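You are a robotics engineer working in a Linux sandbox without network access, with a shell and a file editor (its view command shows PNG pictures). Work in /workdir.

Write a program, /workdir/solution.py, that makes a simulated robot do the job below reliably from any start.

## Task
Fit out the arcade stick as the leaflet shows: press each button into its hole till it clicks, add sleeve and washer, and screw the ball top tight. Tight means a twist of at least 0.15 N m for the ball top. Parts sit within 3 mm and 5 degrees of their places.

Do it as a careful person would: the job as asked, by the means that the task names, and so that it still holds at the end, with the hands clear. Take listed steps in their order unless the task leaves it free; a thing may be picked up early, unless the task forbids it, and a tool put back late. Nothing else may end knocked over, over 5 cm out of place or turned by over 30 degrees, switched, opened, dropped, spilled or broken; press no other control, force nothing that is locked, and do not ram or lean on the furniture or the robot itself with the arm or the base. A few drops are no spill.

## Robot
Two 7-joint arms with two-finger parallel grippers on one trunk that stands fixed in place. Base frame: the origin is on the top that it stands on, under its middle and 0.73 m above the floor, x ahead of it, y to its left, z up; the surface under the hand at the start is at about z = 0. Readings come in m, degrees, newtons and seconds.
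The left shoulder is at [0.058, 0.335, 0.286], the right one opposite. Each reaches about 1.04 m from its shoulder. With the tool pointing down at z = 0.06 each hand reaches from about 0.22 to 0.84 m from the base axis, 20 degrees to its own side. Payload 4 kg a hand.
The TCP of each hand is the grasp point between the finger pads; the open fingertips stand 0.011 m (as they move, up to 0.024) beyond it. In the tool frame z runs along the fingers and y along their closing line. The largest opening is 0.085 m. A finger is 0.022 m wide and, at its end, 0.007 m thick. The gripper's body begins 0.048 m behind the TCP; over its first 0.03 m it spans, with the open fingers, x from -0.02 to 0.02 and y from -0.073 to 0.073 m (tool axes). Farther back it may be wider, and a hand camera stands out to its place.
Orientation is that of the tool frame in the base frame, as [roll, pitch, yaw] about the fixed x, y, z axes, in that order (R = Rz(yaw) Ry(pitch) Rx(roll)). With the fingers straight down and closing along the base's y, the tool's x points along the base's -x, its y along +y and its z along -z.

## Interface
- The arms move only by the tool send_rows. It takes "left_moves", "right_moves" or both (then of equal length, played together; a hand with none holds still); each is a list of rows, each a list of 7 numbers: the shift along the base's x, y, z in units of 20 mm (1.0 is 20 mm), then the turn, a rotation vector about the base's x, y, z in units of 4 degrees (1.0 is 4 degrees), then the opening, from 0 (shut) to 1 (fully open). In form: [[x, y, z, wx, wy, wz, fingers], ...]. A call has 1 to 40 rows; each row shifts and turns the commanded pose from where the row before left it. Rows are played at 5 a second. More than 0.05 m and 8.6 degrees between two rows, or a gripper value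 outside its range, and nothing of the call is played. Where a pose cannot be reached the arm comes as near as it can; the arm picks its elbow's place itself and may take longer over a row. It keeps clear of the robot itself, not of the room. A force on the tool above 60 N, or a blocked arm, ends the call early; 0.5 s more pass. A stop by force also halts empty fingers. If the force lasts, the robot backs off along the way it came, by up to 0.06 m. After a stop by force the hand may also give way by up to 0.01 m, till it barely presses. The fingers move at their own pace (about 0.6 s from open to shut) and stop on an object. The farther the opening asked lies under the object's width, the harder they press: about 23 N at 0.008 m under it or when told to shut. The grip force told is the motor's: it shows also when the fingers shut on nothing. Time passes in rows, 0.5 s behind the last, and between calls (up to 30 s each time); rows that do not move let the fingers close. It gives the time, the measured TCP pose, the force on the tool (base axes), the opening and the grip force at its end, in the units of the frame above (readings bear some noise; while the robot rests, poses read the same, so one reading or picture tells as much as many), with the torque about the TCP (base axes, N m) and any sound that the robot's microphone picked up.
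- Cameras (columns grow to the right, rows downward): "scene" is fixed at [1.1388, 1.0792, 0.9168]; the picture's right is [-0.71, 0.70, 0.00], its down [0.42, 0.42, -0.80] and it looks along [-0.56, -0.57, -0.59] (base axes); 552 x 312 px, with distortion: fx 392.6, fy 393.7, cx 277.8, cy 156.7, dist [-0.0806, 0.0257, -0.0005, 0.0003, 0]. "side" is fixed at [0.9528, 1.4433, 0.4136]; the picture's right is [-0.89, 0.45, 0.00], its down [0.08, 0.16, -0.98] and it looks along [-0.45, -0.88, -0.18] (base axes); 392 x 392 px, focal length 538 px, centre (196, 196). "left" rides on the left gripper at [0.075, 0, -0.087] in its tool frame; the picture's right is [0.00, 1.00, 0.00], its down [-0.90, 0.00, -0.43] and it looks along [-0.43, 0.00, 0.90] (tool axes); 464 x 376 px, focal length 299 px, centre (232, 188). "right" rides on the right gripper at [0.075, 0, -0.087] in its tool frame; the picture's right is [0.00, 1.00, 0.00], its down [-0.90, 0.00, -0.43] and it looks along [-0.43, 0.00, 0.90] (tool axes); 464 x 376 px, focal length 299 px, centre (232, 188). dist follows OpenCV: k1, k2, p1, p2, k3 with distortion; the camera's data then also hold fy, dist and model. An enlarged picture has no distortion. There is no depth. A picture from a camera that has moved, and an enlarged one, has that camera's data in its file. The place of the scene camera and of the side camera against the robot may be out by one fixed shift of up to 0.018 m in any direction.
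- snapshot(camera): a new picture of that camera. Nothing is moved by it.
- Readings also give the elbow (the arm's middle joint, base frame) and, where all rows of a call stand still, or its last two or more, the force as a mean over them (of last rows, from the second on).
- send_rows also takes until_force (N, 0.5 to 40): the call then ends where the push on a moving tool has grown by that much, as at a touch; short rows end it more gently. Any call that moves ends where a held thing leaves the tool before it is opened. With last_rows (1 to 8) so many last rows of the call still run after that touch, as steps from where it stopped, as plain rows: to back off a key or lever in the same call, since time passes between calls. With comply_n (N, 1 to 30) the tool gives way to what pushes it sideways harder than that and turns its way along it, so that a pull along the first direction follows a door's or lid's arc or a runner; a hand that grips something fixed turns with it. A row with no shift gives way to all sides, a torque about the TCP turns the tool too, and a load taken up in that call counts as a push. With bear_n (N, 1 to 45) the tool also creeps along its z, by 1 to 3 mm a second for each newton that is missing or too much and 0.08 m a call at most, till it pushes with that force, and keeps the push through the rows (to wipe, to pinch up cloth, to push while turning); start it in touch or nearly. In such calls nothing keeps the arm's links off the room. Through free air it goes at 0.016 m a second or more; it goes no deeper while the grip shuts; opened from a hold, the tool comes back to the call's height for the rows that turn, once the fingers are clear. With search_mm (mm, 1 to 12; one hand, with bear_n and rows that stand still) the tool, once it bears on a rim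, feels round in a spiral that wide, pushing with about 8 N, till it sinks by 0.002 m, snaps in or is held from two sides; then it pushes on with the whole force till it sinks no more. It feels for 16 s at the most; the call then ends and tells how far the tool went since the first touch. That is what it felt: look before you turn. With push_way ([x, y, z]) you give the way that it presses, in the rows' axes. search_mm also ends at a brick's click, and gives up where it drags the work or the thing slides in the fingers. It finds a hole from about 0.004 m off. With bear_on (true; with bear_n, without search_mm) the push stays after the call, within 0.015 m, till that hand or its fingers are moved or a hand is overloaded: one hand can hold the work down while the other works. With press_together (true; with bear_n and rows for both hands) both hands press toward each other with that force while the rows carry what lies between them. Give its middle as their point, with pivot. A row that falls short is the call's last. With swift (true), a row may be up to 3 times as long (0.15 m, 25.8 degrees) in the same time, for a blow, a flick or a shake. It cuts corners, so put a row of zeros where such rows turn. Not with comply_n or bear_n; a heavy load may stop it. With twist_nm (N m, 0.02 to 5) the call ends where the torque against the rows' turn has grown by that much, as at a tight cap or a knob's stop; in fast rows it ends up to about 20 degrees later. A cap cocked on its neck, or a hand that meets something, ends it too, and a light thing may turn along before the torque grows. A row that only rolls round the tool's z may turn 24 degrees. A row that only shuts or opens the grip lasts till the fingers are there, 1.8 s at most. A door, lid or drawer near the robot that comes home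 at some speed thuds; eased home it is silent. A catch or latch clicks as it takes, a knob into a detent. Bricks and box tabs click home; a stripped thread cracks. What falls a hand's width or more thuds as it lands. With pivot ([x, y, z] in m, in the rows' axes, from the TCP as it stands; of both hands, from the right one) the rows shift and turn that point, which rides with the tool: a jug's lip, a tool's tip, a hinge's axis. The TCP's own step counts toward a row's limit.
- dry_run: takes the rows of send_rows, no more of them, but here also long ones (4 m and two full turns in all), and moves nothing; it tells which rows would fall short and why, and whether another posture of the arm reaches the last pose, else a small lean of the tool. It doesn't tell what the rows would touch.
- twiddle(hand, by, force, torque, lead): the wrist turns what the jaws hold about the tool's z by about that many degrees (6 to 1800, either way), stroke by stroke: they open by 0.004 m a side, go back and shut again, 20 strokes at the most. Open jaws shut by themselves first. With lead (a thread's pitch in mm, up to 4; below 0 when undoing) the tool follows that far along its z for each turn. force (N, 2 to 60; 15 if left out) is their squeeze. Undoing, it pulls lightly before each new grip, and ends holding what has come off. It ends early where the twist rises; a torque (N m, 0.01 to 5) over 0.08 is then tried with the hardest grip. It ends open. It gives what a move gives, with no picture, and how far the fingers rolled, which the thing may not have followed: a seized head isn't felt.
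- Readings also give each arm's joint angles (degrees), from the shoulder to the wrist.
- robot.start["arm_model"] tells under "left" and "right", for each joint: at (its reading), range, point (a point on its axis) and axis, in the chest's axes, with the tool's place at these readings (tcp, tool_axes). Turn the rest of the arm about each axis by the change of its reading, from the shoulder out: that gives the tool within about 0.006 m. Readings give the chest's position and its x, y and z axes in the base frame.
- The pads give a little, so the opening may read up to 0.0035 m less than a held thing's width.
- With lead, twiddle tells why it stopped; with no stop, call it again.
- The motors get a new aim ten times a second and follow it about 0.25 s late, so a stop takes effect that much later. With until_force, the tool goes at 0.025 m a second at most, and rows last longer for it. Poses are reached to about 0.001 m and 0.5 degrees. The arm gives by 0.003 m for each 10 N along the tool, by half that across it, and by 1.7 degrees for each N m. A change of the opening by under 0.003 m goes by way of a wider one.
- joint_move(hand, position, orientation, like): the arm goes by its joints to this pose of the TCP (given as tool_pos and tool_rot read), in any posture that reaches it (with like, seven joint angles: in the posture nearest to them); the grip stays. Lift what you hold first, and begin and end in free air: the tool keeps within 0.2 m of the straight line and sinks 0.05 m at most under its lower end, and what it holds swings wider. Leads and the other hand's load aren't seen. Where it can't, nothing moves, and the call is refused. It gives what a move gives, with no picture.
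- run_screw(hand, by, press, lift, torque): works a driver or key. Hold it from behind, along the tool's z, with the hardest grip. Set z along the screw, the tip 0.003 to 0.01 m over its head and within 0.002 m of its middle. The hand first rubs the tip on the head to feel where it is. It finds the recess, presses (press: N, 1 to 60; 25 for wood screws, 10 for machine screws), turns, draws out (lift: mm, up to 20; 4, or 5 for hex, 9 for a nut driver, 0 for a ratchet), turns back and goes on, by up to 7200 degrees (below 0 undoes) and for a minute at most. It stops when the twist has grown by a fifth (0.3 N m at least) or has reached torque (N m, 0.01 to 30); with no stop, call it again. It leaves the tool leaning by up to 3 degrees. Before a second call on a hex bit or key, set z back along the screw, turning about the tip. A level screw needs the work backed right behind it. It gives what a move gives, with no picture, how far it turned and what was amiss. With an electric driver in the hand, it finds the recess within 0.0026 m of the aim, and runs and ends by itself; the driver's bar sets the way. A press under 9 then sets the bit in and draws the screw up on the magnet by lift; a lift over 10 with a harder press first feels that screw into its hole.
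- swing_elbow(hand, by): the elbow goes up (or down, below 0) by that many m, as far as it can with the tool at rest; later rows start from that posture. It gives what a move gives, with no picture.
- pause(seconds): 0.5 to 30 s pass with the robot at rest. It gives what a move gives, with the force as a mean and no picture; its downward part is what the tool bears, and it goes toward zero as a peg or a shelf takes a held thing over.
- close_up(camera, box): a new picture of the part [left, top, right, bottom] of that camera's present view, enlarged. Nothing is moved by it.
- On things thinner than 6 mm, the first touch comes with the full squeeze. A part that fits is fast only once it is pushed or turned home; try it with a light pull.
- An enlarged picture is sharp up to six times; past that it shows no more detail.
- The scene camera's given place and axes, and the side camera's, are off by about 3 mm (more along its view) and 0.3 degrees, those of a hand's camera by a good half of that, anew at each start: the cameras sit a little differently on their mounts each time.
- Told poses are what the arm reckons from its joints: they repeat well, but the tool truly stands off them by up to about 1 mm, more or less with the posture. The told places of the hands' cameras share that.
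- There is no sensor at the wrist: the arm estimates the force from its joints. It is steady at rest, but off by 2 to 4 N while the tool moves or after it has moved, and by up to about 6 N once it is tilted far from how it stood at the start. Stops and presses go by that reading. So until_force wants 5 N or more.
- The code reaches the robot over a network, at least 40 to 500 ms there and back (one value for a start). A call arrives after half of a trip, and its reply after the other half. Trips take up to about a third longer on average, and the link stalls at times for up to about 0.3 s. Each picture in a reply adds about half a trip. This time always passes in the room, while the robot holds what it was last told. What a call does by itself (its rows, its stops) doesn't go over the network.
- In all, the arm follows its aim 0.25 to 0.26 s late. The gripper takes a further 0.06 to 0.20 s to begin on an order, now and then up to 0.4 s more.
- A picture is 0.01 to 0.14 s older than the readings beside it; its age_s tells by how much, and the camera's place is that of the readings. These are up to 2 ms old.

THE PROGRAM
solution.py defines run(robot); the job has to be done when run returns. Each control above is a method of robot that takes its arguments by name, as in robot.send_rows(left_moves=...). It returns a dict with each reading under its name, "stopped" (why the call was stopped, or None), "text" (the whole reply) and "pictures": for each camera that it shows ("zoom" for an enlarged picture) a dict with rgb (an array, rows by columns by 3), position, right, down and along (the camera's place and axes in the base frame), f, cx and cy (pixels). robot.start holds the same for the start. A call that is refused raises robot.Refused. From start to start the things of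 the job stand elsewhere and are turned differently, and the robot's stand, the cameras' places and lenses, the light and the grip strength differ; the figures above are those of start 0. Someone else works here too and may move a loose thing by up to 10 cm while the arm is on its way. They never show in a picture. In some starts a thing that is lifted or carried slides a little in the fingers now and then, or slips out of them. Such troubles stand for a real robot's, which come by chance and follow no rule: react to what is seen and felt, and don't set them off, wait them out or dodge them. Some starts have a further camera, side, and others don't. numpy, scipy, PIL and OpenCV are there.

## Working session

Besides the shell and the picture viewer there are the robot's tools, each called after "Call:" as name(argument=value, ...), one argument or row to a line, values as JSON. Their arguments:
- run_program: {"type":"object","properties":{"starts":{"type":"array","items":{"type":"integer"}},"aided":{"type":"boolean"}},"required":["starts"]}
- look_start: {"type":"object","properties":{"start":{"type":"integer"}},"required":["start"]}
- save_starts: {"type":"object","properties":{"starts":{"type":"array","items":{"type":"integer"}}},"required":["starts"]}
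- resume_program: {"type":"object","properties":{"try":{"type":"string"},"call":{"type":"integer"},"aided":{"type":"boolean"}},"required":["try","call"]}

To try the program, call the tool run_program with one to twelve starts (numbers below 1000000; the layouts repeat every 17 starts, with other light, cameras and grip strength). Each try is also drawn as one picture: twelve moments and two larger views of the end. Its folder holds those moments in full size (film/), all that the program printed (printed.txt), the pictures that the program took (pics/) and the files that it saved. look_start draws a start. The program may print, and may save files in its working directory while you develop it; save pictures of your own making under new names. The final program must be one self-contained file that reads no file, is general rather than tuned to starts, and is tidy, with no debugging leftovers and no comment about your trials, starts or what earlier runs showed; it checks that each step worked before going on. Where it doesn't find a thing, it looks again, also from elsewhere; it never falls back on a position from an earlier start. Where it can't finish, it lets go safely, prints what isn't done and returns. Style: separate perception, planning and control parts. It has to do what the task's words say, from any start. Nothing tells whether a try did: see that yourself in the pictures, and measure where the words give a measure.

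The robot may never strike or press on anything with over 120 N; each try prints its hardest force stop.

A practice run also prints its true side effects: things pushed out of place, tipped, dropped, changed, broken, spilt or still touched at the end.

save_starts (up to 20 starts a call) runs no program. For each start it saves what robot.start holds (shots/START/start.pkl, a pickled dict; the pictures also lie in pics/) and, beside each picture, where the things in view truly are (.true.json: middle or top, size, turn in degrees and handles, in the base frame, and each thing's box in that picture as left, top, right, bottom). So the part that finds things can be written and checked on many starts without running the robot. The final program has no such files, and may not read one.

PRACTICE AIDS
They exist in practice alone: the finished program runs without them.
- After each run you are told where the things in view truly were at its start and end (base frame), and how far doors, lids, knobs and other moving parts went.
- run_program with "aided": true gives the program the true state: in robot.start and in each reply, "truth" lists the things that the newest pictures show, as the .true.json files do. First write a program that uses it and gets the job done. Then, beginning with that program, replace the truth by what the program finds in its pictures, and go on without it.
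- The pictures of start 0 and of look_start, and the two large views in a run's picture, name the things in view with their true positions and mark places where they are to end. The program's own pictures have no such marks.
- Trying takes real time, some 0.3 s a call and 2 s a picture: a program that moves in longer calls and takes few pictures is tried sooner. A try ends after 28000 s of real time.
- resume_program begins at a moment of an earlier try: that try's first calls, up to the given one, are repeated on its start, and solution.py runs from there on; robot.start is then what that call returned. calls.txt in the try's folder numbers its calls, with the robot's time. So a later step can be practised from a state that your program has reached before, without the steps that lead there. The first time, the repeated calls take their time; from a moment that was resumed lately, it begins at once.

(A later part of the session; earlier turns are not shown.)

Call:
run_program(
  starts=[127,128,129,130,131,132,133,134,135,136,137,138],
  aided=false,
)

```text
start 127: the program ran to its end; ended at 1048 s after 588 calls; force stops 0; side effects: none; picture: runs/024_start127/film.png
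truly, at the start (base frame, m): arcade stick case middle [0.504, 0.362, 0.05], turned -117.0 degrees; shaft sleeve middle [0.226, 0.338, 0.016], turned 85.0 degrees; dust washer middle [0.457, 0.111, 0.016], turned -135.0 degrees; small start button middle [0.419, -0.094, 0.016], turned 40.0 degrees; red push button middle [0.249, 0.124, 0.022], turned -21.0 degrees; yellow push button middle [0.185, 0.156, 0.022], turned 174.0 degrees; green push button middle [0.361, 0.105, 0.022], turned -80.0 degrees; blue push button middle [0.192, 0.306, 0.016], turned -114.0 degrees; white push button middle [0.335, 0.233, 0.022], turned 154.0 degrees; blue push button middle [0.458, 0.03, 0.022], turned 80.0 degrees; red push button middle [0.38, 0.181, 0.022], turned -3.0 degrees; yellow push button middle [0.375, -0.023, 0.022], turned 3.0 degrees; ball top middle [0.193, 0.042, 0.023], turned -33.0 degrees; orange t-shirt middle [0.19, -0.143, 0.032], its own corners (two of the hem, then the upper outer ends) [[0.137, -0.202, 0.001], [0.182, -0.145, 0.001], [0.294, -0.178, 0.001], [0.097, -0.128, 0.001]], the middle of its top edge [0.265, -0.1, 0.005], 20% lying open; project mat middle [0.484, 0.251, 0.008], turned -135.0 degrees; arcade stick leaflet middle [0.676, 0.059, 0.133], turned -135.0 degrees
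truly, at the end (base frame, m): arcade stick case middle [0.503, 0.363, 0.05], turned -116.0 degrees; shaft sleeve middle [0.539, 0.437, 0.067], turned 142.0 degrees; dust washer middle [0.539, 0.436, 0.058], turned -64.0 degrees; small start button middle [0.581, 0.363, 0.051], turned 84.0 degrees; red push button middle [0.462, 0.305, 0.051], turned -13.0 degrees; yellow push button middle [0.513, 0.32, 0.051], turned -115.0 degrees; green push button middle [0.497, 0.288, 0.052], turned -57.0 degrees; blue push button middle [0.476, 0.258, 0.052], turned -86.0 degrees; white push button middle [0.482, 0.376, 0.05], turned 147.0 degrees; blue push button middle [0.478, 0.338, 0.05], turned 114.0 degrees; red push button middle [0.517, 0.359, 0.05], turned 18.0 degrees; yellow push button middle [0.441, 0.276, 0.051], turned -6.0 degrees; ball top middle [0.539, 0.438, 0.1], turned 71.0 degrees; orange t-shirt middle [0.19, -0.143, 0.032], its own corners (two of the hem, then the upper outer ends) [[0.137, -0.202, 0.001], [0.182, -0.145, 0.001], [0.294, -0.178, 0.001], [0.097, -0.128, 0.001]], the middle of its top edge [0.265, -0.1, 0.005], 20% lying open; project mat middle [0.484, 0.251, 0.008], turned -135.0 degrees
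Step 3 (yellow): the fingers did not close on the part.
Step 11 (washer): the part slipped out of the fingers.
Step 11 (washer): the part is not in its place.
Step 11 (washer): the part slipped out of the fingers.
Step 11 (washer): the part slipped out of the fingers.
The arcade stick is fitted out.

start 128: the program ran to its end; ended at 927 s after 466 calls; force stops 0; side effects: none; picture: runs/024_start128/film.png
truly, at the start (base frame, m): arcade stick case middle [0.514, 0.359, 0.05], turned -147.0 degrees; shaft sleeve middle [0.107, 0.07, 0.022], turned 100.0 degrees; dust washer middle [0.422, 0.076, 0.016], turned -135.0 degrees; small start button middle [0.402, -0.004, 0.022], turned 167.0 degrees; red push button middle [0.2, -0.009, 0.022], turned 51.0 degrees; yellow push button middle [0.359, 0.086, 0.022], turned 52.0 degrees; green push button middle [0.227, 0.122, 0.022], turned -130.0 degrees; blue push button middle [0.292, 0.218, 0.022], turned 53.0 degrees; white push button middle [0.203, 0.217, 0.019], turned 114.0 degrees; blue push button middle [0.311, 0.163, 0.022], turned 40.0 degrees; red push button middle [0.221, 0.333, 0.016], turned 16.0 degrees; yellow push button middle [0.346, -0.106, 0.022], turned 87.0 degrees; ball top middle [0.292, 0.097, 0.023], turned 48.0 degrees; orange t-shirt middle [0.155, -0.179, 0.032], its own corners (two of the hem, then the upper outer ends) [[0.102, -0.238, 0.001], [0.147, -0.181, 0.001], [0.259, -0.213, 0.001], [0.062, -0.163, 0.001]], the middle of its top edge [0.23, -0.135, 0.005], 20% lying open; arcade stick leaflet middle [0.654, 0.024, 0.133], turned -135.0 degrees
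truly, at the end (base frame, m): arcade stick case middle [0.514, 0.359, 0.05], turned -147.0 degrees; shaft sleeve middle [0.583, 0.403, 0.068], turned -90.0 degrees; dust washer middle [0.583, 0.403, 0.059], turned -70.0 degrees; small start button middle [0.581, 0.318, 0.05], turned -178.0 degrees; red push button middle [0.45, 0.329, 0.05], turned -167.0 degrees; yellow push button middle [0.501, 0.316, 0.05], turned 89.0 degrees; green push button middle [0.471, 0.297, 0.05], turned -74.0 degrees; blue push button middle [0.438, 0.282, 0.05], turned 58.0 degrees; white push button middle [0.502, 0.381, 0.05], turned -121.0 degrees; blue push button middle [0.48, 0.349, 0.05], turned 111.0 degrees; red push button middle [0.524, 0.348, 0.05], turned 94.0 degrees; yellow push button middle [0.416, 0.315, 0.05], turned 132.0 degrees; ball top middle [0.583, 0.403, 0.101], turned 43.0 degrees; orange t-shirt middle [0.155, -0.179, 0.032], its own corners (two of the hem, then the upper outer ends) [[0.102, -0.238, 0.001], [0.147, -0.181, 0.001], [0.259, -0.213, 0.001], [0.062, -0.163, 0.001]], the middle of its top edge [0.23, -0.135, 0.005], 20% lying open; project mat middle [0.449, 0.216, 0.008], turned -135.0 degrees
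The arcade stick is fitted out.

start 129: the program ran to its end; ended at 1041 s after 584 calls; force stops 0; side effects: none; picture: runs/024_start129/film.png
truly, at the start (base frame, m): arcade stick case middle [0.302, 0.568, 0.05], turned 9.0 degrees; shaft sleeve middle [0.192, 0.427, 0.022], turned -15.0 degrees; dust washer middle [0.395, 0.302, 0.016], turned -90.0 degrees; small start button middle [-0.001, 0.252, 0.016], turned 11.0 degrees; red push button middle [0.194, 0.167, 0.022], turned 80.0 degrees; yellow push button middle [0.174, 0.092, 0.022], turned 172.0 degrees; green push button middle [0.34, 0.289, 0.022], turned -108.0 degrees; blue push button middle [0.383, 0.405, 0.022], turned 152.0 degrees; white push button middle [0.276, 0.316, 0.022], turned 35.0 degrees; blue push button middle [0.337, 0.178, 0.022], turned -38.0 degrees; red push button middle [0.515, 0.148, 0.016], turned 74.0 degrees; yellow push button middle [0.177, 0.24, 0.022], turned -174.0 degrees; ball top middle [0.25, 0.235, 0.023], turned -68.0 degrees; orange t-shirt middle [0.386, -0.067, 0.032], its own corners (two of the hem, then the upper outer ends) [[0.39, -0.146, 0.001], [0.382, -0.074, 0.001], [0.484, -0.018, 0.001], [0.309, -0.122, 0.001]], the middle of its top edge [0.408, 0.017, 0.005], 20% lying open; arcade stick leaflet middle [0.587, 0.42, 0.133], turned -90.0 degrees; project mat middle [0.315, 0.42, 0.008], turned -90.0 degrees
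truly, at the end (base frame, m): arcade stick case middle [0.302, 0.568, 0.05], turned 9.0 degrees; shaft sleeve middle [0.221, 0.556, 0.068], turned -18.0 degrees; dust washer middle [0.221, 0.557, 0.059], turned 29.0 degrees; small start button middle [0.257, 0.632, 0.05], turned 116.0 degrees; red push button middle [0.298, 0.582, 0.05], turned 155.0 degrees; yellow push button middle [0.409, 0.568, 0.05], turned -98.0 degrees; green push button middle [0.367, 0.607, 0.05], turned -29.0 degrees; blue push button middle [0.403, 0.606, 0.05], turned -117.0 degrees; white push button middle [0.304, 0.543, 0.05], turned 35.0 degrees; blue push button middle [0.337, 0.562, 0.05], turned 9.0 degrees; red push button middle [0.373, 0.568, 0.05], turned -159.0 degrees; yellow push button middle [0.331, 0.601, 0.05], turned -149.0 degrees; ball top middle [0.221, 0.555, 0.101], turned -83.0 degrees; orange t-shirt middle [0.386, -0.067, 0.032], its own corners (two of the hem, then the upper outer ends) [[0.39, -0.146, 0.001], [0.382, -0.074, 0.001], [0.484, -0.018, 0.001], [0.309, -0.122, 0.001]], the middle of its top edge [0.408, 0.017, 0.005], 20% lying open; project mat middle [0.315, 0.42, 0.008], turned -90.0 degrees
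Step 5 (blue): the fingers did not close on the part.
The arcade stick is fitted out.

start 130: the program ran to its end; ended at 1065 s after 596 calls; force stops 0; side effects: none; picture: runs/024_start130/film.png
truly, at the start (base frame, m): arcade stick case middle [0.32, 0.23, 0.05], turned -7.0 degrees; shaft sleeve middle [0.414, -0.17, 0.022], turned -45.0 degrees; dust washer middle [0.445, -0.048, 0.016], turned -90.0 degrees; small start button middle [0.468, -0.272, 0.022], turned 47.0 degrees; red push button middle [0.148, -0.199, 0.016], turned 88.0 degrees; yellow push button middle [0.522, -0.285, 0.022], turned -127.0 degrees; green push button middle [0.387, -0.26, 0.022], turned 24.0 degrees; blue push button middle [0.223, -0.055, 0.022], turned 169.0 degrees; white push button middle [0.333, -0.041, 0.022], turned 117.0 degrees; blue push button middle [0.21, -0.217, 0.022], turned 8.0 degrees; red push button middle [0.216, -0.112, 0.022], turned 30.0 degrees; yellow push button middle [0.313, -0.172, 0.022], turned 84.0 degrees; ball top middle [0.518, -0.178, 0.023], turned 113.0 degrees; orange t-shirt middle [0.436, -0.417, 0.032], its own corners (two of the hem, then the upper outer ends) [[0.44, -0.496, 0.001], [0.432, -0.424, 0.001], [0.534, -0.368, 0.001], [0.359, -0.472, 0.001]], the middle of its top edge [0.458, -0.333, 0.005], 20% lying open; arcade stick leaflet middle [0.637, 0.07, 0.133], turned -90.0 degrees; project mat middle [0.365, 0.07, 0.008], turned -90.0 degrees
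truly, at the end (base frame, m): arcade stick case middle [0.32, 0.23, 0.05], turned -7.0 degrees; shaft sleeve middle [0.239, 0.24, 0.067], turned -158.0 degrees; dust washer middle [0.239, 0.24, 0.058], turned -77.0 degrees; small start button middle [0.295, 0.304, 0.051], turned -30.0 degrees; red push button middle [0.388, 0.21, 0.051], turned 162.0 degrees; yellow push button middle [0.423, 0.2, 0.051], turned 59.0 degrees; green push button middle [0.393, 0.249, 0.052], turned 37.0 degrees; blue push button middle [0.428, 0.238, 0.052], turned -88.0 degrees; white push button middle [0.315, 0.206, 0.05], turned 151.0 degrees; blue push button middle [0.352, 0.215, 0.05], turned 130.0 degrees; red push button middle [0.32, 0.244, 0.05], turned 81.0 degrees; yellow push button middle [0.357, 0.254, 0.051], turned 117.0 degrees; ball top middle [0.238, 0.24, 0.1], turned 61.0 degrees; orange t-shirt middle [0.436, -0.417, 0.032], its own corners (two of the hem, then the upper outer ends) [[0.44, -0.496, 0.001], [0.432, -0.424, 0.001], [0.534, -0.368, 0.001], [0.359, -0.472, 0.001]], the middle of its top edge [0.458, -0.333, 0.005], 20% lying open
Step 8 (red): the part slipped out of the fingers.
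The arcade stick is fitted out.

start 131: the program ran to its end; ended at 935 s after 533 calls; force stops 0; side effects: none; picture: runs/024_start131/film.png
truly, at the start (base frame, m): arcade stick case middle [0.294, 0.284, 0.05], turned 42.0 degrees; shaft sleeve middle [0.228, -0.105, 0.022], turned -88.0 degrees; dust washer middle [0.445, 0.052, 0.016], turned -90.0 degrees; small start button middle [0.192, -0.05, 0.016], turned 104.0 degrees; red push button middle [0.496, -0.108, 0.022], turned -74.0 degrees; yellow push button middle [0.37, -0.102, 0.022], turned -178.0 degrees; green push button middle [0.196, -0.234, 0.016], turned -120.0 degrees; blue push button middle [0.302, -0.09, 0.022], turned 80.0 degrees; white push button middle [0.219, 0.009, 0.022], turned -82.0 degrees; blue push button middle [0.422, -0.126, 0.022], turned -24.0 degrees; red push button middle [0.136, -0.113, 0.016], turned -110.0 degrees; yellow push button middle [0.477, -0.162, 0.022], turned -80.0 degrees; ball top middle [0.401, -0.008, 0.023], turned 27.0 degrees; project mat middle [0.365, 0.17, 0.008], turned -90.0 degrees; arcade stick leaflet middle [0.645, 0.161, 0.133], turned -90.0 degrees; orange t-shirt middle [0.436, -0.317, 0.032], its own corners (two of the hem, then the upper outer ends) [[0.44, -0.396, 0.001], [0.432, -0.324, 0.001], [0.534, -0.268, 0.001], [0.359, -0.372, 0.001]], the middle of its top edge [0.458, -0.233, 0.005], 20% lying open
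truly, at the end (base frame, m): arcade stick case middle [0.293, 0.285, 0.05], turned 41.0 degrees; shaft sleeve middle [0.231, 0.231, 0.067], turned 150.0 degrees; dust washer middle [0.232, 0.231, 0.058], turned -109.0 degrees; small start button middle [0.221, 0.315, 0.048], turned -163.0 degrees; red push button middle [0.353, 0.323, 0.052], turned -49.0 degrees; yellow push button middle [0.3, 0.328, 0.05], turned -139.0 degrees; green push button middle [0.327, 0.352, 0.051], turned 52.0 degrees; blue push button middle [0.358, 0.371, 0.051], turned -171.0 degrees; white push button middle [0.308, 0.265, 0.051], turned -58.0 degrees; blue push button middle [0.326, 0.299, 0.051], turned -24.0 degrees; red push button middle [0.282, 0.294, 0.05], turned -139.0 degrees; yellow push button middle [0.384, 0.342, 0.052], turned -178.0 degrees; ball top middle [0.23, 0.231, 0.099], turned -22.0 degrees; orange t-shirt middle [0.436, -0.317, 0.032], its own corners (two of the hem, then the upper outer ends) [[0.44, -0.396, 0.001], [0.432, -0.324, 0.001], [0.534, -0.268, 0.001], [0.359, -0.372, 0.001]], the middle of its top edge [0.458, -0.233, 0.005], 20% lying open
Step 9 (yellow): the part slipped out of the fingers.
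The arcade stick is fitted out.

start 132: the program ran to its end; ended at 921 s after 511 calls; force stops 0; side effects: none; picture: runs/024_start132/film.png
truly, at the start (base frame, m): arcade stick case middle [0.444, 0.298, 0.05], turned -61.0 degrees; shaft sleeve middle [0.448, 0.045, 0.022], turned 60.0 degrees; dust washer middle [0.422, 0.076, 0.016], turned -135.0 degrees; small start button middle [0.303, 0.197, 0.022], turned -135.0 degrees; red push button middle [0.18, 0.112, 0.022], turned 105.0 degrees; yellow push button middle [0.268, 0.118, 0.022], turned -147.0 degrees; green push button middle [0.22, 0.074, 0.022], turned 48.0 degrees; blue push button middle [0.293, 0.052, 0.022], turned -70.0 degrees; white push button middle [0.361, -0.045, 0.022], turned 92.0 degrees; blue push button middle [0.15, 0.304, 0.016], turned -119.0 degrees; red push button middle [0.321, -0.103, 0.022], turned -118.0 degrees; yellow push button middle [0.14, 0.0, 0.019], turned 163.0 degrees; ball top middle [0.257, 0.218, 0.023], turned -38.0 degrees; arcade stick leaflet middle [0.641, 0.024, 0.133], turned -135.0 degrees; project mat middle [0.449, 0.216, 0.008], turned -135.0 degrees; orange t-shirt middle [0.155, -0.179, 0.032], its own corners (two of the hem, then the upper outer ends) [[0.102, -0.238, 0.001], [0.147, -0.181, 0.001], [0.259, -0.213, 0.001], [0.062, -0.163, 0.001]], the middle of its top edge [0.23, -0.135, 0.005], 20% lying open
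truly, at the end (base frame, m): arcade stick case middle [0.443, 0.298, 0.05], turned -61.0 degrees; shaft sleeve middle [0.403, 0.37, 0.067], turned 67.0 degrees; dust washer middle [0.403, 0.37, 0.058], turned -109.0 degrees; small start button middle [0.488, 0.362, 0.051], turned -85.0 degrees; red push button middle [0.454, 0.307, 0.05], turned -129.0 degrees; yellow push button middle [0.484, 0.282, 0.051], turned -97.0 degrees; green push button middle [0.502, 0.25, 0.052], turned 92.0 degrees; blue push button middle [0.514, 0.216, 0.052], turned 74.0 degrees; white push button middle [0.42, 0.288, 0.05], turned -151.0 degrees; blue push button middle [0.45, 0.263, 0.05], turned 176.0 degrees; red push button middle [0.467, 0.232, 0.051], turned -44.0 degrees; yellow push button middle [0.48, 0.197, 0.051], turned -78.0 degrees; ball top middle [0.402, 0.37, 0.1], turned -20.0 degrees; orange t-shirt middle [0.155, -0.179, 0.032], its own corners (two of the hem, then the upper outer ends) [[0.102, -0.238, 0.001], [0.147, -0.181, 0.001], [0.259, -0.213, 0.001], [0.062, -0.163, 0.001]], the middle of its top edge [0.23, -0.135, 0.005], 20% lying open; project mat middle [0.449, 0.216, 0.008], turned -135.0 degrees
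The arcade stick is fitted out.

start 133: the program ran to its end; ended at 982 s after 547 calls; force stops 0; side effects: none; picture: runs/024_start133/film.png
truly, at the start (base frame, m): arcade stick case middle [0.518, 0.378, 0.05], turned 176.0 degrees; shaft sleeve middle [0.195, 0.146, 0.022], turned 79.0 degrees; dust washer middle [0.422, 0.076, 0.016], turned -135.0 degrees; small start button middle [0.089, 0.007, 0.013], turned -30.0 degrees; red push button middle [0.1, 0.224, 0.016], turned -82.0 degrees; yellow push button middle [0.191, 0.262, 0.016], turned 153.0 degrees; green push button middle [0.377, -0.049, 0.022], turned 94.0 degrees; blue push button middle [0.178, 0.098, 0.022], turned 167.0 degrees; white push button middle [0.26, -0.014, 0.022], turned -128.0 degrees; blue push button middle [0.24, 0.201, 0.022], turned 59.0 degrees; red push button middle [0.385, 0.127, 0.022], turned 16.0 degrees; yellow push button middle [0.247, 0.089, 0.022], turned 30.0 degrees; ball top middle [0.322, 0.266, 0.023], turned -83.0 degrees; orange t-shirt middle [0.155, -0.179, 0.032], its own corners (two of the hem, then the upper outer ends) [[0.102, -0.238, 0.001], [0.147, -0.181, 0.001], [0.259, -0.213, 0.001], [0.062, -0.163, 0.001]], the middle of its top edge [0.23, -0.135, 0.005], 20% lying open
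truly, at the end (base frame, m): arcade stick case middle [0.518, 0.377, 0.05], turned 176.0 degrees; shaft sleeve middle [0.6, 0.371, 0.068], turned 122.0 degrees; dust washer middle [0.6, 0.371, 0.059], turned -49.0 degrees; small start button middle [0.546, 0.305, 0.05], turned 177.0 degrees; red push button middle [0.449, 0.394, 0.05], turned -11.0 degrees; yellow push button middle [0.482, 0.352, 0.05], turned -162.0 degrees; green push button middle [0.446, 0.355, 0.05], turned 73.0 degrees; blue push button middle [0.485, 0.391, 0.05], turned -79.0 degrees; white push button middle [0.522, 0.402, 0.05], turned -112.0 degrees; blue push button middle [0.41, 0.364, 0.05], turned 75.0 degrees; red push button middle [0.519, 0.363, 0.05], turned 81.0 degrees; yellow push button middle [0.414, 0.402, 0.05], turned -120.0 degrees; ball top middle [0.6, 0.371, 0.101], turned -25.0 degrees; orange t-shirt middle [0.155, -0.179, 0.032], its own corners (two of the hem, then the upper outer ends) [[0.102, -0.238, 0.001], [0.147, -0.181, 0.001], [0.259, -0.213, 0.001], [0.062, -0.163, 0.001]], the middle of its top edge [0.23, -0.135, 0.005], 20% lying open; project mat middle [0.449, 0.216, 0.008], turned -135.0 degrees
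Step 3 (yellow): the fingers did not close on the part.
The arcade stick is fitted out.

start 134: the program ran to its end; ended at 914 s after 544 calls; force stops 0; side effects: none; picture: runs/024_start134/film.png
truly, at the start (base frame, m): arcade stick case middle [0.492, 0.324, 0.05], turned -99.0 degrees; shaft sleeve middle [0.156, 0.113, 0.022], turned 143.0 degrees; dust washer middle [0.422, 0.076, 0.016], turned -135.0 degrees; small start button middle [0.269, 0.235, 0.022], turned 145.0 degrees; red push button middle [0.171, -0.056, 0.016], turned 120.0 degrees; yellow push button middle [0.359, -0.049, 0.022], turned -56.0 degrees; green push button middle [0.112, 0.254, 0.016], turned -152.0 degrees; blue push button middle [0.178, 0.308, 0.016], turned -37.0 degrees; white push button middle [0.2, 0.169, 0.022], turned -2.0 degrees; blue push button middle [0.235, 0.097, 0.022], turned -129.0 degrees; red push button middle [0.28, 0.021, 0.022], turned 25.0 degrees; yellow push button middle [0.346, 0.059, 0.022], turned 54.0 degrees; ball top middle [0.315, -0.116, 0.023], turned -121.0 degrees; orange t-shirt middle [0.155, -0.179, 0.032], its own corners (two of the hem, then the upper outer ends) [[0.102, -0.238, 0.001], [0.147, -0.181, 0.001], [0.259, -0.213, 0.001], [0.062, -0.163, 0.001]], the middle of its top edge [0.23, -0.135, 0.005], 20% lying open; arcade stick leaflet middle [0.641, 0.024, 0.133], turned -135.0 degrees
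truly, at the end (base frame, m): arcade stick case middle [0.492, 0.324, 0.05], turned -99.0 degrees; shaft sleeve middle [0.504, 0.405, 0.067], turned -115.0 degrees; dust washer middle [0.505, 0.405, 0.058], turned -49.0 degrees; small start button middle [0.566, 0.347, 0.051], turned -120.0 degrees; red push button middle [0.506, 0.324, 0.051], turned 165.0 degrees; yellow push button middle [0.458, 0.222, 0.051], turned -57.0 degrees; green push button middle [0.508, 0.251, 0.052], turned -9.0 degrees; blue push button middle [0.497, 0.216, 0.052], turned 35.0 degrees; white push button middle [0.467, 0.33, 0.05], turned 54.0 degrees; blue push button middle [0.475, 0.292, 0.05], turned -168.0 degrees; red push button middle [0.47, 0.257, 0.051], turned 95.0 degrees; yellow push button middle [0.514, 0.286, 0.051], turned 134.0 degrees; ball top middle [0.503, 0.406, 0.1], turned -60.0 degrees; orange t-shirt middle [0.155, -0.179, 0.032], its own corners (two of the hem, then the upper outer ends) [[0.102, -0.238, 0.001], [0.147, -0.181, 0.001], [0.259, -0.213, 0.001], [0.062, -0.163, 0.001]], the middle of its top edge [0.23, -0.135, 0.005], 20% lying open; project mat middle [0.449, 0.216, 0.008], turned -135.0 degrees
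Step 2 (red): the part slipped out of the fingers.
The arcade stick is fitted out.

start 135: the program ran to its end; ended at 1081 s after 628 calls; force stops 0; side effects: none; picture: runs/024_start135/film.png
truly, at the start (base frame, m): arcade stick case middle [0.613, 0.401, 0.05], turned 21.0 degrees; shaft sleeve middle [0.421, 0.005, 0.022], turned -64.0 degrees; dust washer middle [0.457, 0.111, 0.016], turned -135.0 degrees; small start button middle [0.34, 0.011, 0.022], turned -100.0 degrees; red push button middle [0.383, 0.279, 0.022], turned 100.0 degrees; yellow push button middle [0.23, 0.318, 0.016], turned -75.0 degrees; green push button middle [0.401, -0.049, 0.022], turned 53.0 degrees; blue push button middle [0.29, -0.104, 0.017], turned -40.0 degrees; white push button middle [0.142, 0.101, 0.022], turned -47.0 degrees; blue push button middle [0.424, 0.226, 0.022], turned 121.0 degrees; red push button middle [0.486, 0.059, 0.022], turned -46.0 degrees; yellow push button middle [0.356, 0.124, 0.022], turned 7.0 degrees; ball top middle [0.21, 0.2, 0.023], turned -89.0 degrees; project mat middle [0.484, 0.251, 0.008], turned -135.0 degrees; orange t-shirt middle [0.19, -0.143, 0.032], its own corners (two of the hem, then the upper outer ends) [[0.137, -0.202, 0.001], [0.182, -0.145, 0.001], [0.294, -0.178, 0.001], [0.097, -0.128, 0.001]], the middle of its top edge [0.265, -0.1, 0.005], 20% lying open
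truly, at the end (base frame, m): arcade stick case middle [0.613, 0.401, 0.05], turned 21.0 degrees; shaft sleeve middle [0.536, 0.372, 0.068], turned 5.0 degrees; dust washer middle [0.537, 0.373, 0.059], turned -126.0 degrees; small start button middle [0.556, 0.454, 0.05], turned -53.0 degrees; red push button middle [0.606, 0.413, 0.05], turned 83.0 degrees; yellow push button middle [0.718, 0.423, 0.05], turned 60.0 degrees; green push button middle [0.668, 0.452, 0.05], turned 111.0 degrees; blue push button middle [0.649, 0.403, 0.05], turned 27.0 degrees; white push button middle [0.62, 0.377, 0.05], turned 110.0 degrees; blue push button middle [0.704, 0.459, 0.05], turned -164.0 degrees; red push button middle [0.682, 0.415, 0.05], turned -23.0 degrees; yellow push button middle [0.635, 0.439, 0.05], turned 65.0 degrees; ball top middle [0.536, 0.372, 0.101], turned 20.0 degrees; orange t-shirt middle [0.19, -0.143, 0.032], its own corners (two of the hem, then the upper outer ends) [[0.137, -0.202, 0.001], [0.182, -0.145, 0.001], [0.294, -0.178, 0.001], [0.097, -0.128, 0.001]], the middle of its top edge [0.266, -0.1, 0.005], 20% lying open; project mat middle [0.484, 0.251, 0.008], turned -135.0 degrees
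Step 7 (blue): the part is not where it was.
Step 9 (yellow): the fingers did not close on the part.
The arcade stick is fitted out.

start 136: the program ran to its end; ended at 938 s after 540 calls; force stops 0; side effects: none; picture: runs/024_start136/film.png
truly, at the start (base frame, m): arcade stick case middle [0.559, 0.412, 0.05], turned -121.0 degrees; shaft sleeve middle [0.202, 0.105, 0.022], turned -111.0 degrees; dust washer middle [0.422, 0.146, 0.016], turned -135.0 degrees; small start button middle [0.168, 0.223, 0.022], turned -9.0 degrees; red push button middle [0.101, 0.04, 0.016], turned -163.0 degrees; yellow push button middle [0.38, 0.052, 0.022], turned 136.0 degrees; green push button middle [0.135, 0.236, 0.016], turned -148.0 degrees; blue push button middle [0.28, 0.249, 0.022], turned 165.0 degrees; white push button middle [0.346, 0.228, 0.022], turned -118.0 degrees; blue push button middle [0.289, 0.349, 0.022], turned 134.0 degrees; red push button middle [0.324, -0.04, 0.022], turned -144.0 degrees; yellow push button middle [0.269, 0.132, 0.022], turned -102.0 degrees; ball top middle [0.226, 0.035, 0.023], turned 78.0 degrees; orange t-shirt middle [0.155, -0.108, 0.032], its own corners (two of the hem, then the upper outer ends) [[0.102, -0.167, 0.001], [0.147, -0.11, 0.001], [0.259, -0.143, 0.001], [0.062, -0.092, 0.001]], the middle of its top edge [0.23, -0.065, 0.005], 20% lying open; project mat middle [0.449, 0.286, 0.008], turned -135.0 degrees
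truly, at the end (base frame, m): arcade stick case middle [0.559, 0.412, 0.05], turned -121.0 degrees; shaft sleeve middle [0.601, 0.482, 0.068], turned -35.0 degrees; dust washer middle [0.601, 0.482, 0.059], turned -40.0 degrees; small start button middle [0.636, 0.405, 0.05], turned 138.0 degrees; red push button middle [0.572, 0.406, 0.05], turned -108.0 degrees; yellow push button middle [0.49, 0.329, 0.05], turned 177.0 degrees; green push button middle [0.547, 0.337, 0.05], turned 14.0 degrees; blue push button middle [0.532, 0.388, 0.05], turned -149.0 degrees; white push button middle [0.538, 0.426, 0.05], turned -99.0 degrees; blue push button middle [0.523, 0.309, 0.05], turned -131.0 degrees; red push button middle [0.513, 0.357, 0.05], turned -63.0 degrees; yellow push button middle [0.565, 0.368, 0.05], turned -35.0 degrees; ball top middle [0.601, 0.482, 0.101], turned 82.0 degrees; orange t-shirt middle [0.155, -0.108, 0.032], its own corners (two of the hem, then the upper outer ends) [[0.102, -0.167, 0.001], [0.147, -0.11, 0.001], [0.259, -0.143, 0.001], [0.062, -0.092, 0.001]], the middle of its top edge [0.23, -0.065, 0.005], 20% lying open; project mat middle [0.449, 0.286, 0.008], turned -135.0 degrees
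Step 2 (red): the fingers did not close on the part.
The arcade stick is fitted out.

start 137: the program ran to its end; ended at 1017 s after 550 calls; force stops 0; side effects: none; picture: runs/024_start137/film.png
truly, at the start (base frame, m): arcade stick case middle [0.31, 0.466, 0.05], turned 55.0 degrees; shaft sleeve middle [0.544, 0.074, 0.006], turned -90.0 degrees; dust washer middle [0.445, 0.252, 0.016], turned -90.0 degrees; small start button middle [0.278, 0.139, 0.022], turned 110.0 degrees; red push button middle [0.193, 0.202, 0.019], turned 66.0 degrees; yellow push button middle [0.52, 0.031, 0.022], turned -93.0 degrees; green push button middle [0.465, 0.056, 0.022], turned -112.0 degrees; blue push button middle [0.055, 0.153, 0.016], turned 141.0 degrees; white push button middle [0.398, 0.188, 0.022], turned -112.0 degrees; blue push button middle [0.361, 0.254, 0.022], turned -134.0 degrees; red push button middle [0.345, 0.197, 0.022], turned 8.0 degrees; yellow push button middle [0.231, 0.15, 0.022], turned -179.0 degrees; ball top middle [0.499, 0.178, 0.023], turned -131.0 degrees; project mat middle [0.365, 0.37, 0.008], turned -90.0 degrees; orange t-shirt middle [0.436, -0.117, 0.032], its own corners (two of the hem, then the upper outer ends) [[0.44, -0.196, 0.001], [0.432, -0.124, 0.001], [0.534, -0.068, 0.001], [0.359, -0.172, 0.001]], the middle of its top edge [0.458, -0.033, 0.005], 20% lying open; arcade stick leaflet middle [0.642, 0.381, 0.133], turned -90.0 degrees
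truly, at the end (base frame, m): arcade stick case middle [0.309, 0.466, 0.05], turned 54.0 degrees; shaft sleeve middle [0.26, 0.399, 0.067], turned 59.0 degrees; dust washer middle [0.26, 0.399, 0.058], turned -98.0 degrees; small start button middle [0.232, 0.48, 0.048], turned 105.0 degrees; red push button middle [0.358, 0.517, 0.052], turned 99.0 degrees; yellow push button middle [0.384, 0.542, 0.052], turned 53.0 degrees; green push button middle [0.327, 0.539, 0.051], turned -166.0 degrees; blue push button middle [0.337, 0.487, 0.051], turned -56.0 degrees; white push button middle [0.328, 0.45, 0.051], turned -15.0 degrees; blue push button middle [0.353, 0.565, 0.051], turned -66.0 degrees; red push button middle [0.296, 0.473, 0.05], turned 125.0 degrees; yellow push button middle [0.306, 0.51, 0.05], turned -122.0 degrees; ball top middle [0.259, 0.4, 0.099], turned -87.0 degrees; orange t-shirt middle [0.436, -0.117, 0.032], its own corners (two of the hem, then the upper outer ends) [[0.44, -0.196, 0.001], [0.432, -0.124, 0.001], [0.534, -0.068, 0.001], [0.359, -0.172, 0.001]], the middle of its top edge [0.458, -0.033, 0.005], 20% lying open
The arcade stick is fitted out.

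start 138: the program ran to its end; ended at 832 s after 490 calls; force stops 0; side effects: none; picture: runs/024_start138/film.png
truly, at the start (base frame, m): arcade stick case middle [0.548, 0.412, 0.05], turned -118.0 degrees; shaft sleeve middle [0.216, 0.259, 0.022], turned -67.0 degrees; dust washer middle [0.422, 0.146, 0.016], turned -135.0 degrees; small start button middle [0.368, 0.196, 0.022], turned 164.0 degrees; red push button middle [0.255, 0.11, 0.022], turned -37.0 degrees; yellow push button middle [0.455, 0.093, 0.022], turned 139.0 degrees; green push button middle [0.189, 0.177, 0.022], turned 144.0 degrees; blue push button middle [0.295, 0.357, 0.022], turned -88.0 degrees; white push button middle [0.397, 0.049, 0.022], turned 137.0 degrees; blue push button middle [0.351, 0.096, 0.022], turned -74.0 degrees; red push button middle [0.243, 0.008, 0.022], turned -88.0 degrees; yellow push button middle [0.154, 0.236, 0.019], turned 41.0 degrees; ball top middle [0.373, 0.298, 0.023], turned 40.0 degrees; orange t-shirt middle [0.155, -0.108, 0.032], its own corners (two of the hem, then the upper outer ends) [[0.102, -0.167, 0.001], [0.147, -0.11, 0.001], [0.259, -0.143, 0.001], [0.062, -0.092, 0.001]], the middle of its top edge [0.23, -0.065, 0.005], 20% lying open; project mat middle [0.449, 0.286, 0.008], turned -135.0 degrees
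truly, at the end (base frame, m): arcade stick case middle [0.548, 0.412, 0.05], turned -118.0 degrees; shaft sleeve middle [0.587, 0.485, 0.068], turned -116.0 degrees; dust washer middle [0.587, 0.485, 0.059], turned -74.0 degrees; small start button middle [0.626, 0.41, 0.05], turned -163.0 degrees; red push button middle [0.561, 0.407, 0.05], turned 57.0 degrees; yellow push button middle [0.557, 0.369, 0.05], turned -144.0 degrees; green push button middle [0.54, 0.337, 0.05], turned -103.0 degrees; blue push button middle [0.518, 0.308, 0.05], turned -52.0 degrees; white push button middle [0.527, 0.426, 0.05], turned 149.0 degrees; blue push button middle [0.522, 0.387, 0.05], turned 66.0 degrees; red push button middle [0.506, 0.356, 0.05], turned -6.0 degrees; yellow push button middle [0.483, 0.327, 0.05], turned -98.0 degrees; ball top middle [0.586, 0.485, 0.101], turned 81.0 degrees; orange t-shirt middle [0.155, -0.108, 0.032], its own corners (two of the hem, then the upper outer ends) [[0.102, -0.167, 0.001], [0.147, -0.11, 0.001], [0.259, -0.143, 0.001], [0.062, -0.092, 0.001]], the middle of its top edge [0.23, -0.065, 0.005], 20% lying open; project mat middle [0.449, 0.286, 0.008], turned -135.0 degrees
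The arcade stick is fitted out.
```

```bash
cd /workdir && ls runs/024_start127 runs/024_start127/film && ls runs/024_start127/pics | wc -l && tail -15 runs/024_start127/calls.txt | cut -c1-400; for s in $(seq 127 138); do echo "== $s"; cat runs/024_start$s/printed.txt | tail -8; done
```

```text
runs/024_start127:
calls.txt
film
film.png
pics
printed.txt
solution.py

runs/024_start127/film:
00_0s.png
01_44s.png
02_85s.png
03_125s.png
04_178s.png
05_252s.png
06_316s.png
07_437s.png
08_597s.png
09_738s.png
10_869s.png
11_1048s.png
418
574 903.2 s close_up
575 903.5 s snapshot
576 904.8 s send_rows
577 906.7 s send_rows
578 970.8 s twiddle
579 1024.3 s twiddle
580 1036.1 s twiddle
581 1037.4 s send_rows
582 1039.5 s send_rows
583 1041.3 s joint_move
584 1042.4 s send_rows
585 1042.5 s snapshot
586 1042.8 s snapshot
587 1043.2 s close_up
588 1047.8 s joint_move
== 127
Step 3 (yellow): the fingers did not close on the part.
Step 11 (washer): the part slipped out of the fingers.
Step 11 (washer): the part is not in its place.
Step 11 (washer): the part slipped out of the fingers.
Step 11 (washer): the part slipped out of the fingers.
The arcade stick is fitted out.
== 128
The arcade stick is fitted out.
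== 129
Step 5 (blue): the fingers did not close on the part.
The arcade stick is fitted out.
== 130
Step 8 (red): the part slipped out of the fingers.
The arcade stick is fitted out.
== 131
Step 9 (yellow): the part slipped out of the fingers.
The arcade stick is fitted out.
== 132
The arcade stick is fitted out.
== 133
Step 3 (yellow): the fingers did not close on the part.
The arcade stick is fitted out.
== 134
Step 2 (red): the part slipped out of the fingers.
The arcade stick is fitted out.
== 135
Step 7 (blue): the part is not where it was.
Step 9 (yellow): the fingers did not close on the part.
The arcade stick is fitted out.
== 136
Step 2 (red): the fingers did not close on the part.
The arcade stick is fitted out.
== 137
The arcade stick is fitted out.
== 138
The arcade stick is fitted out.
```

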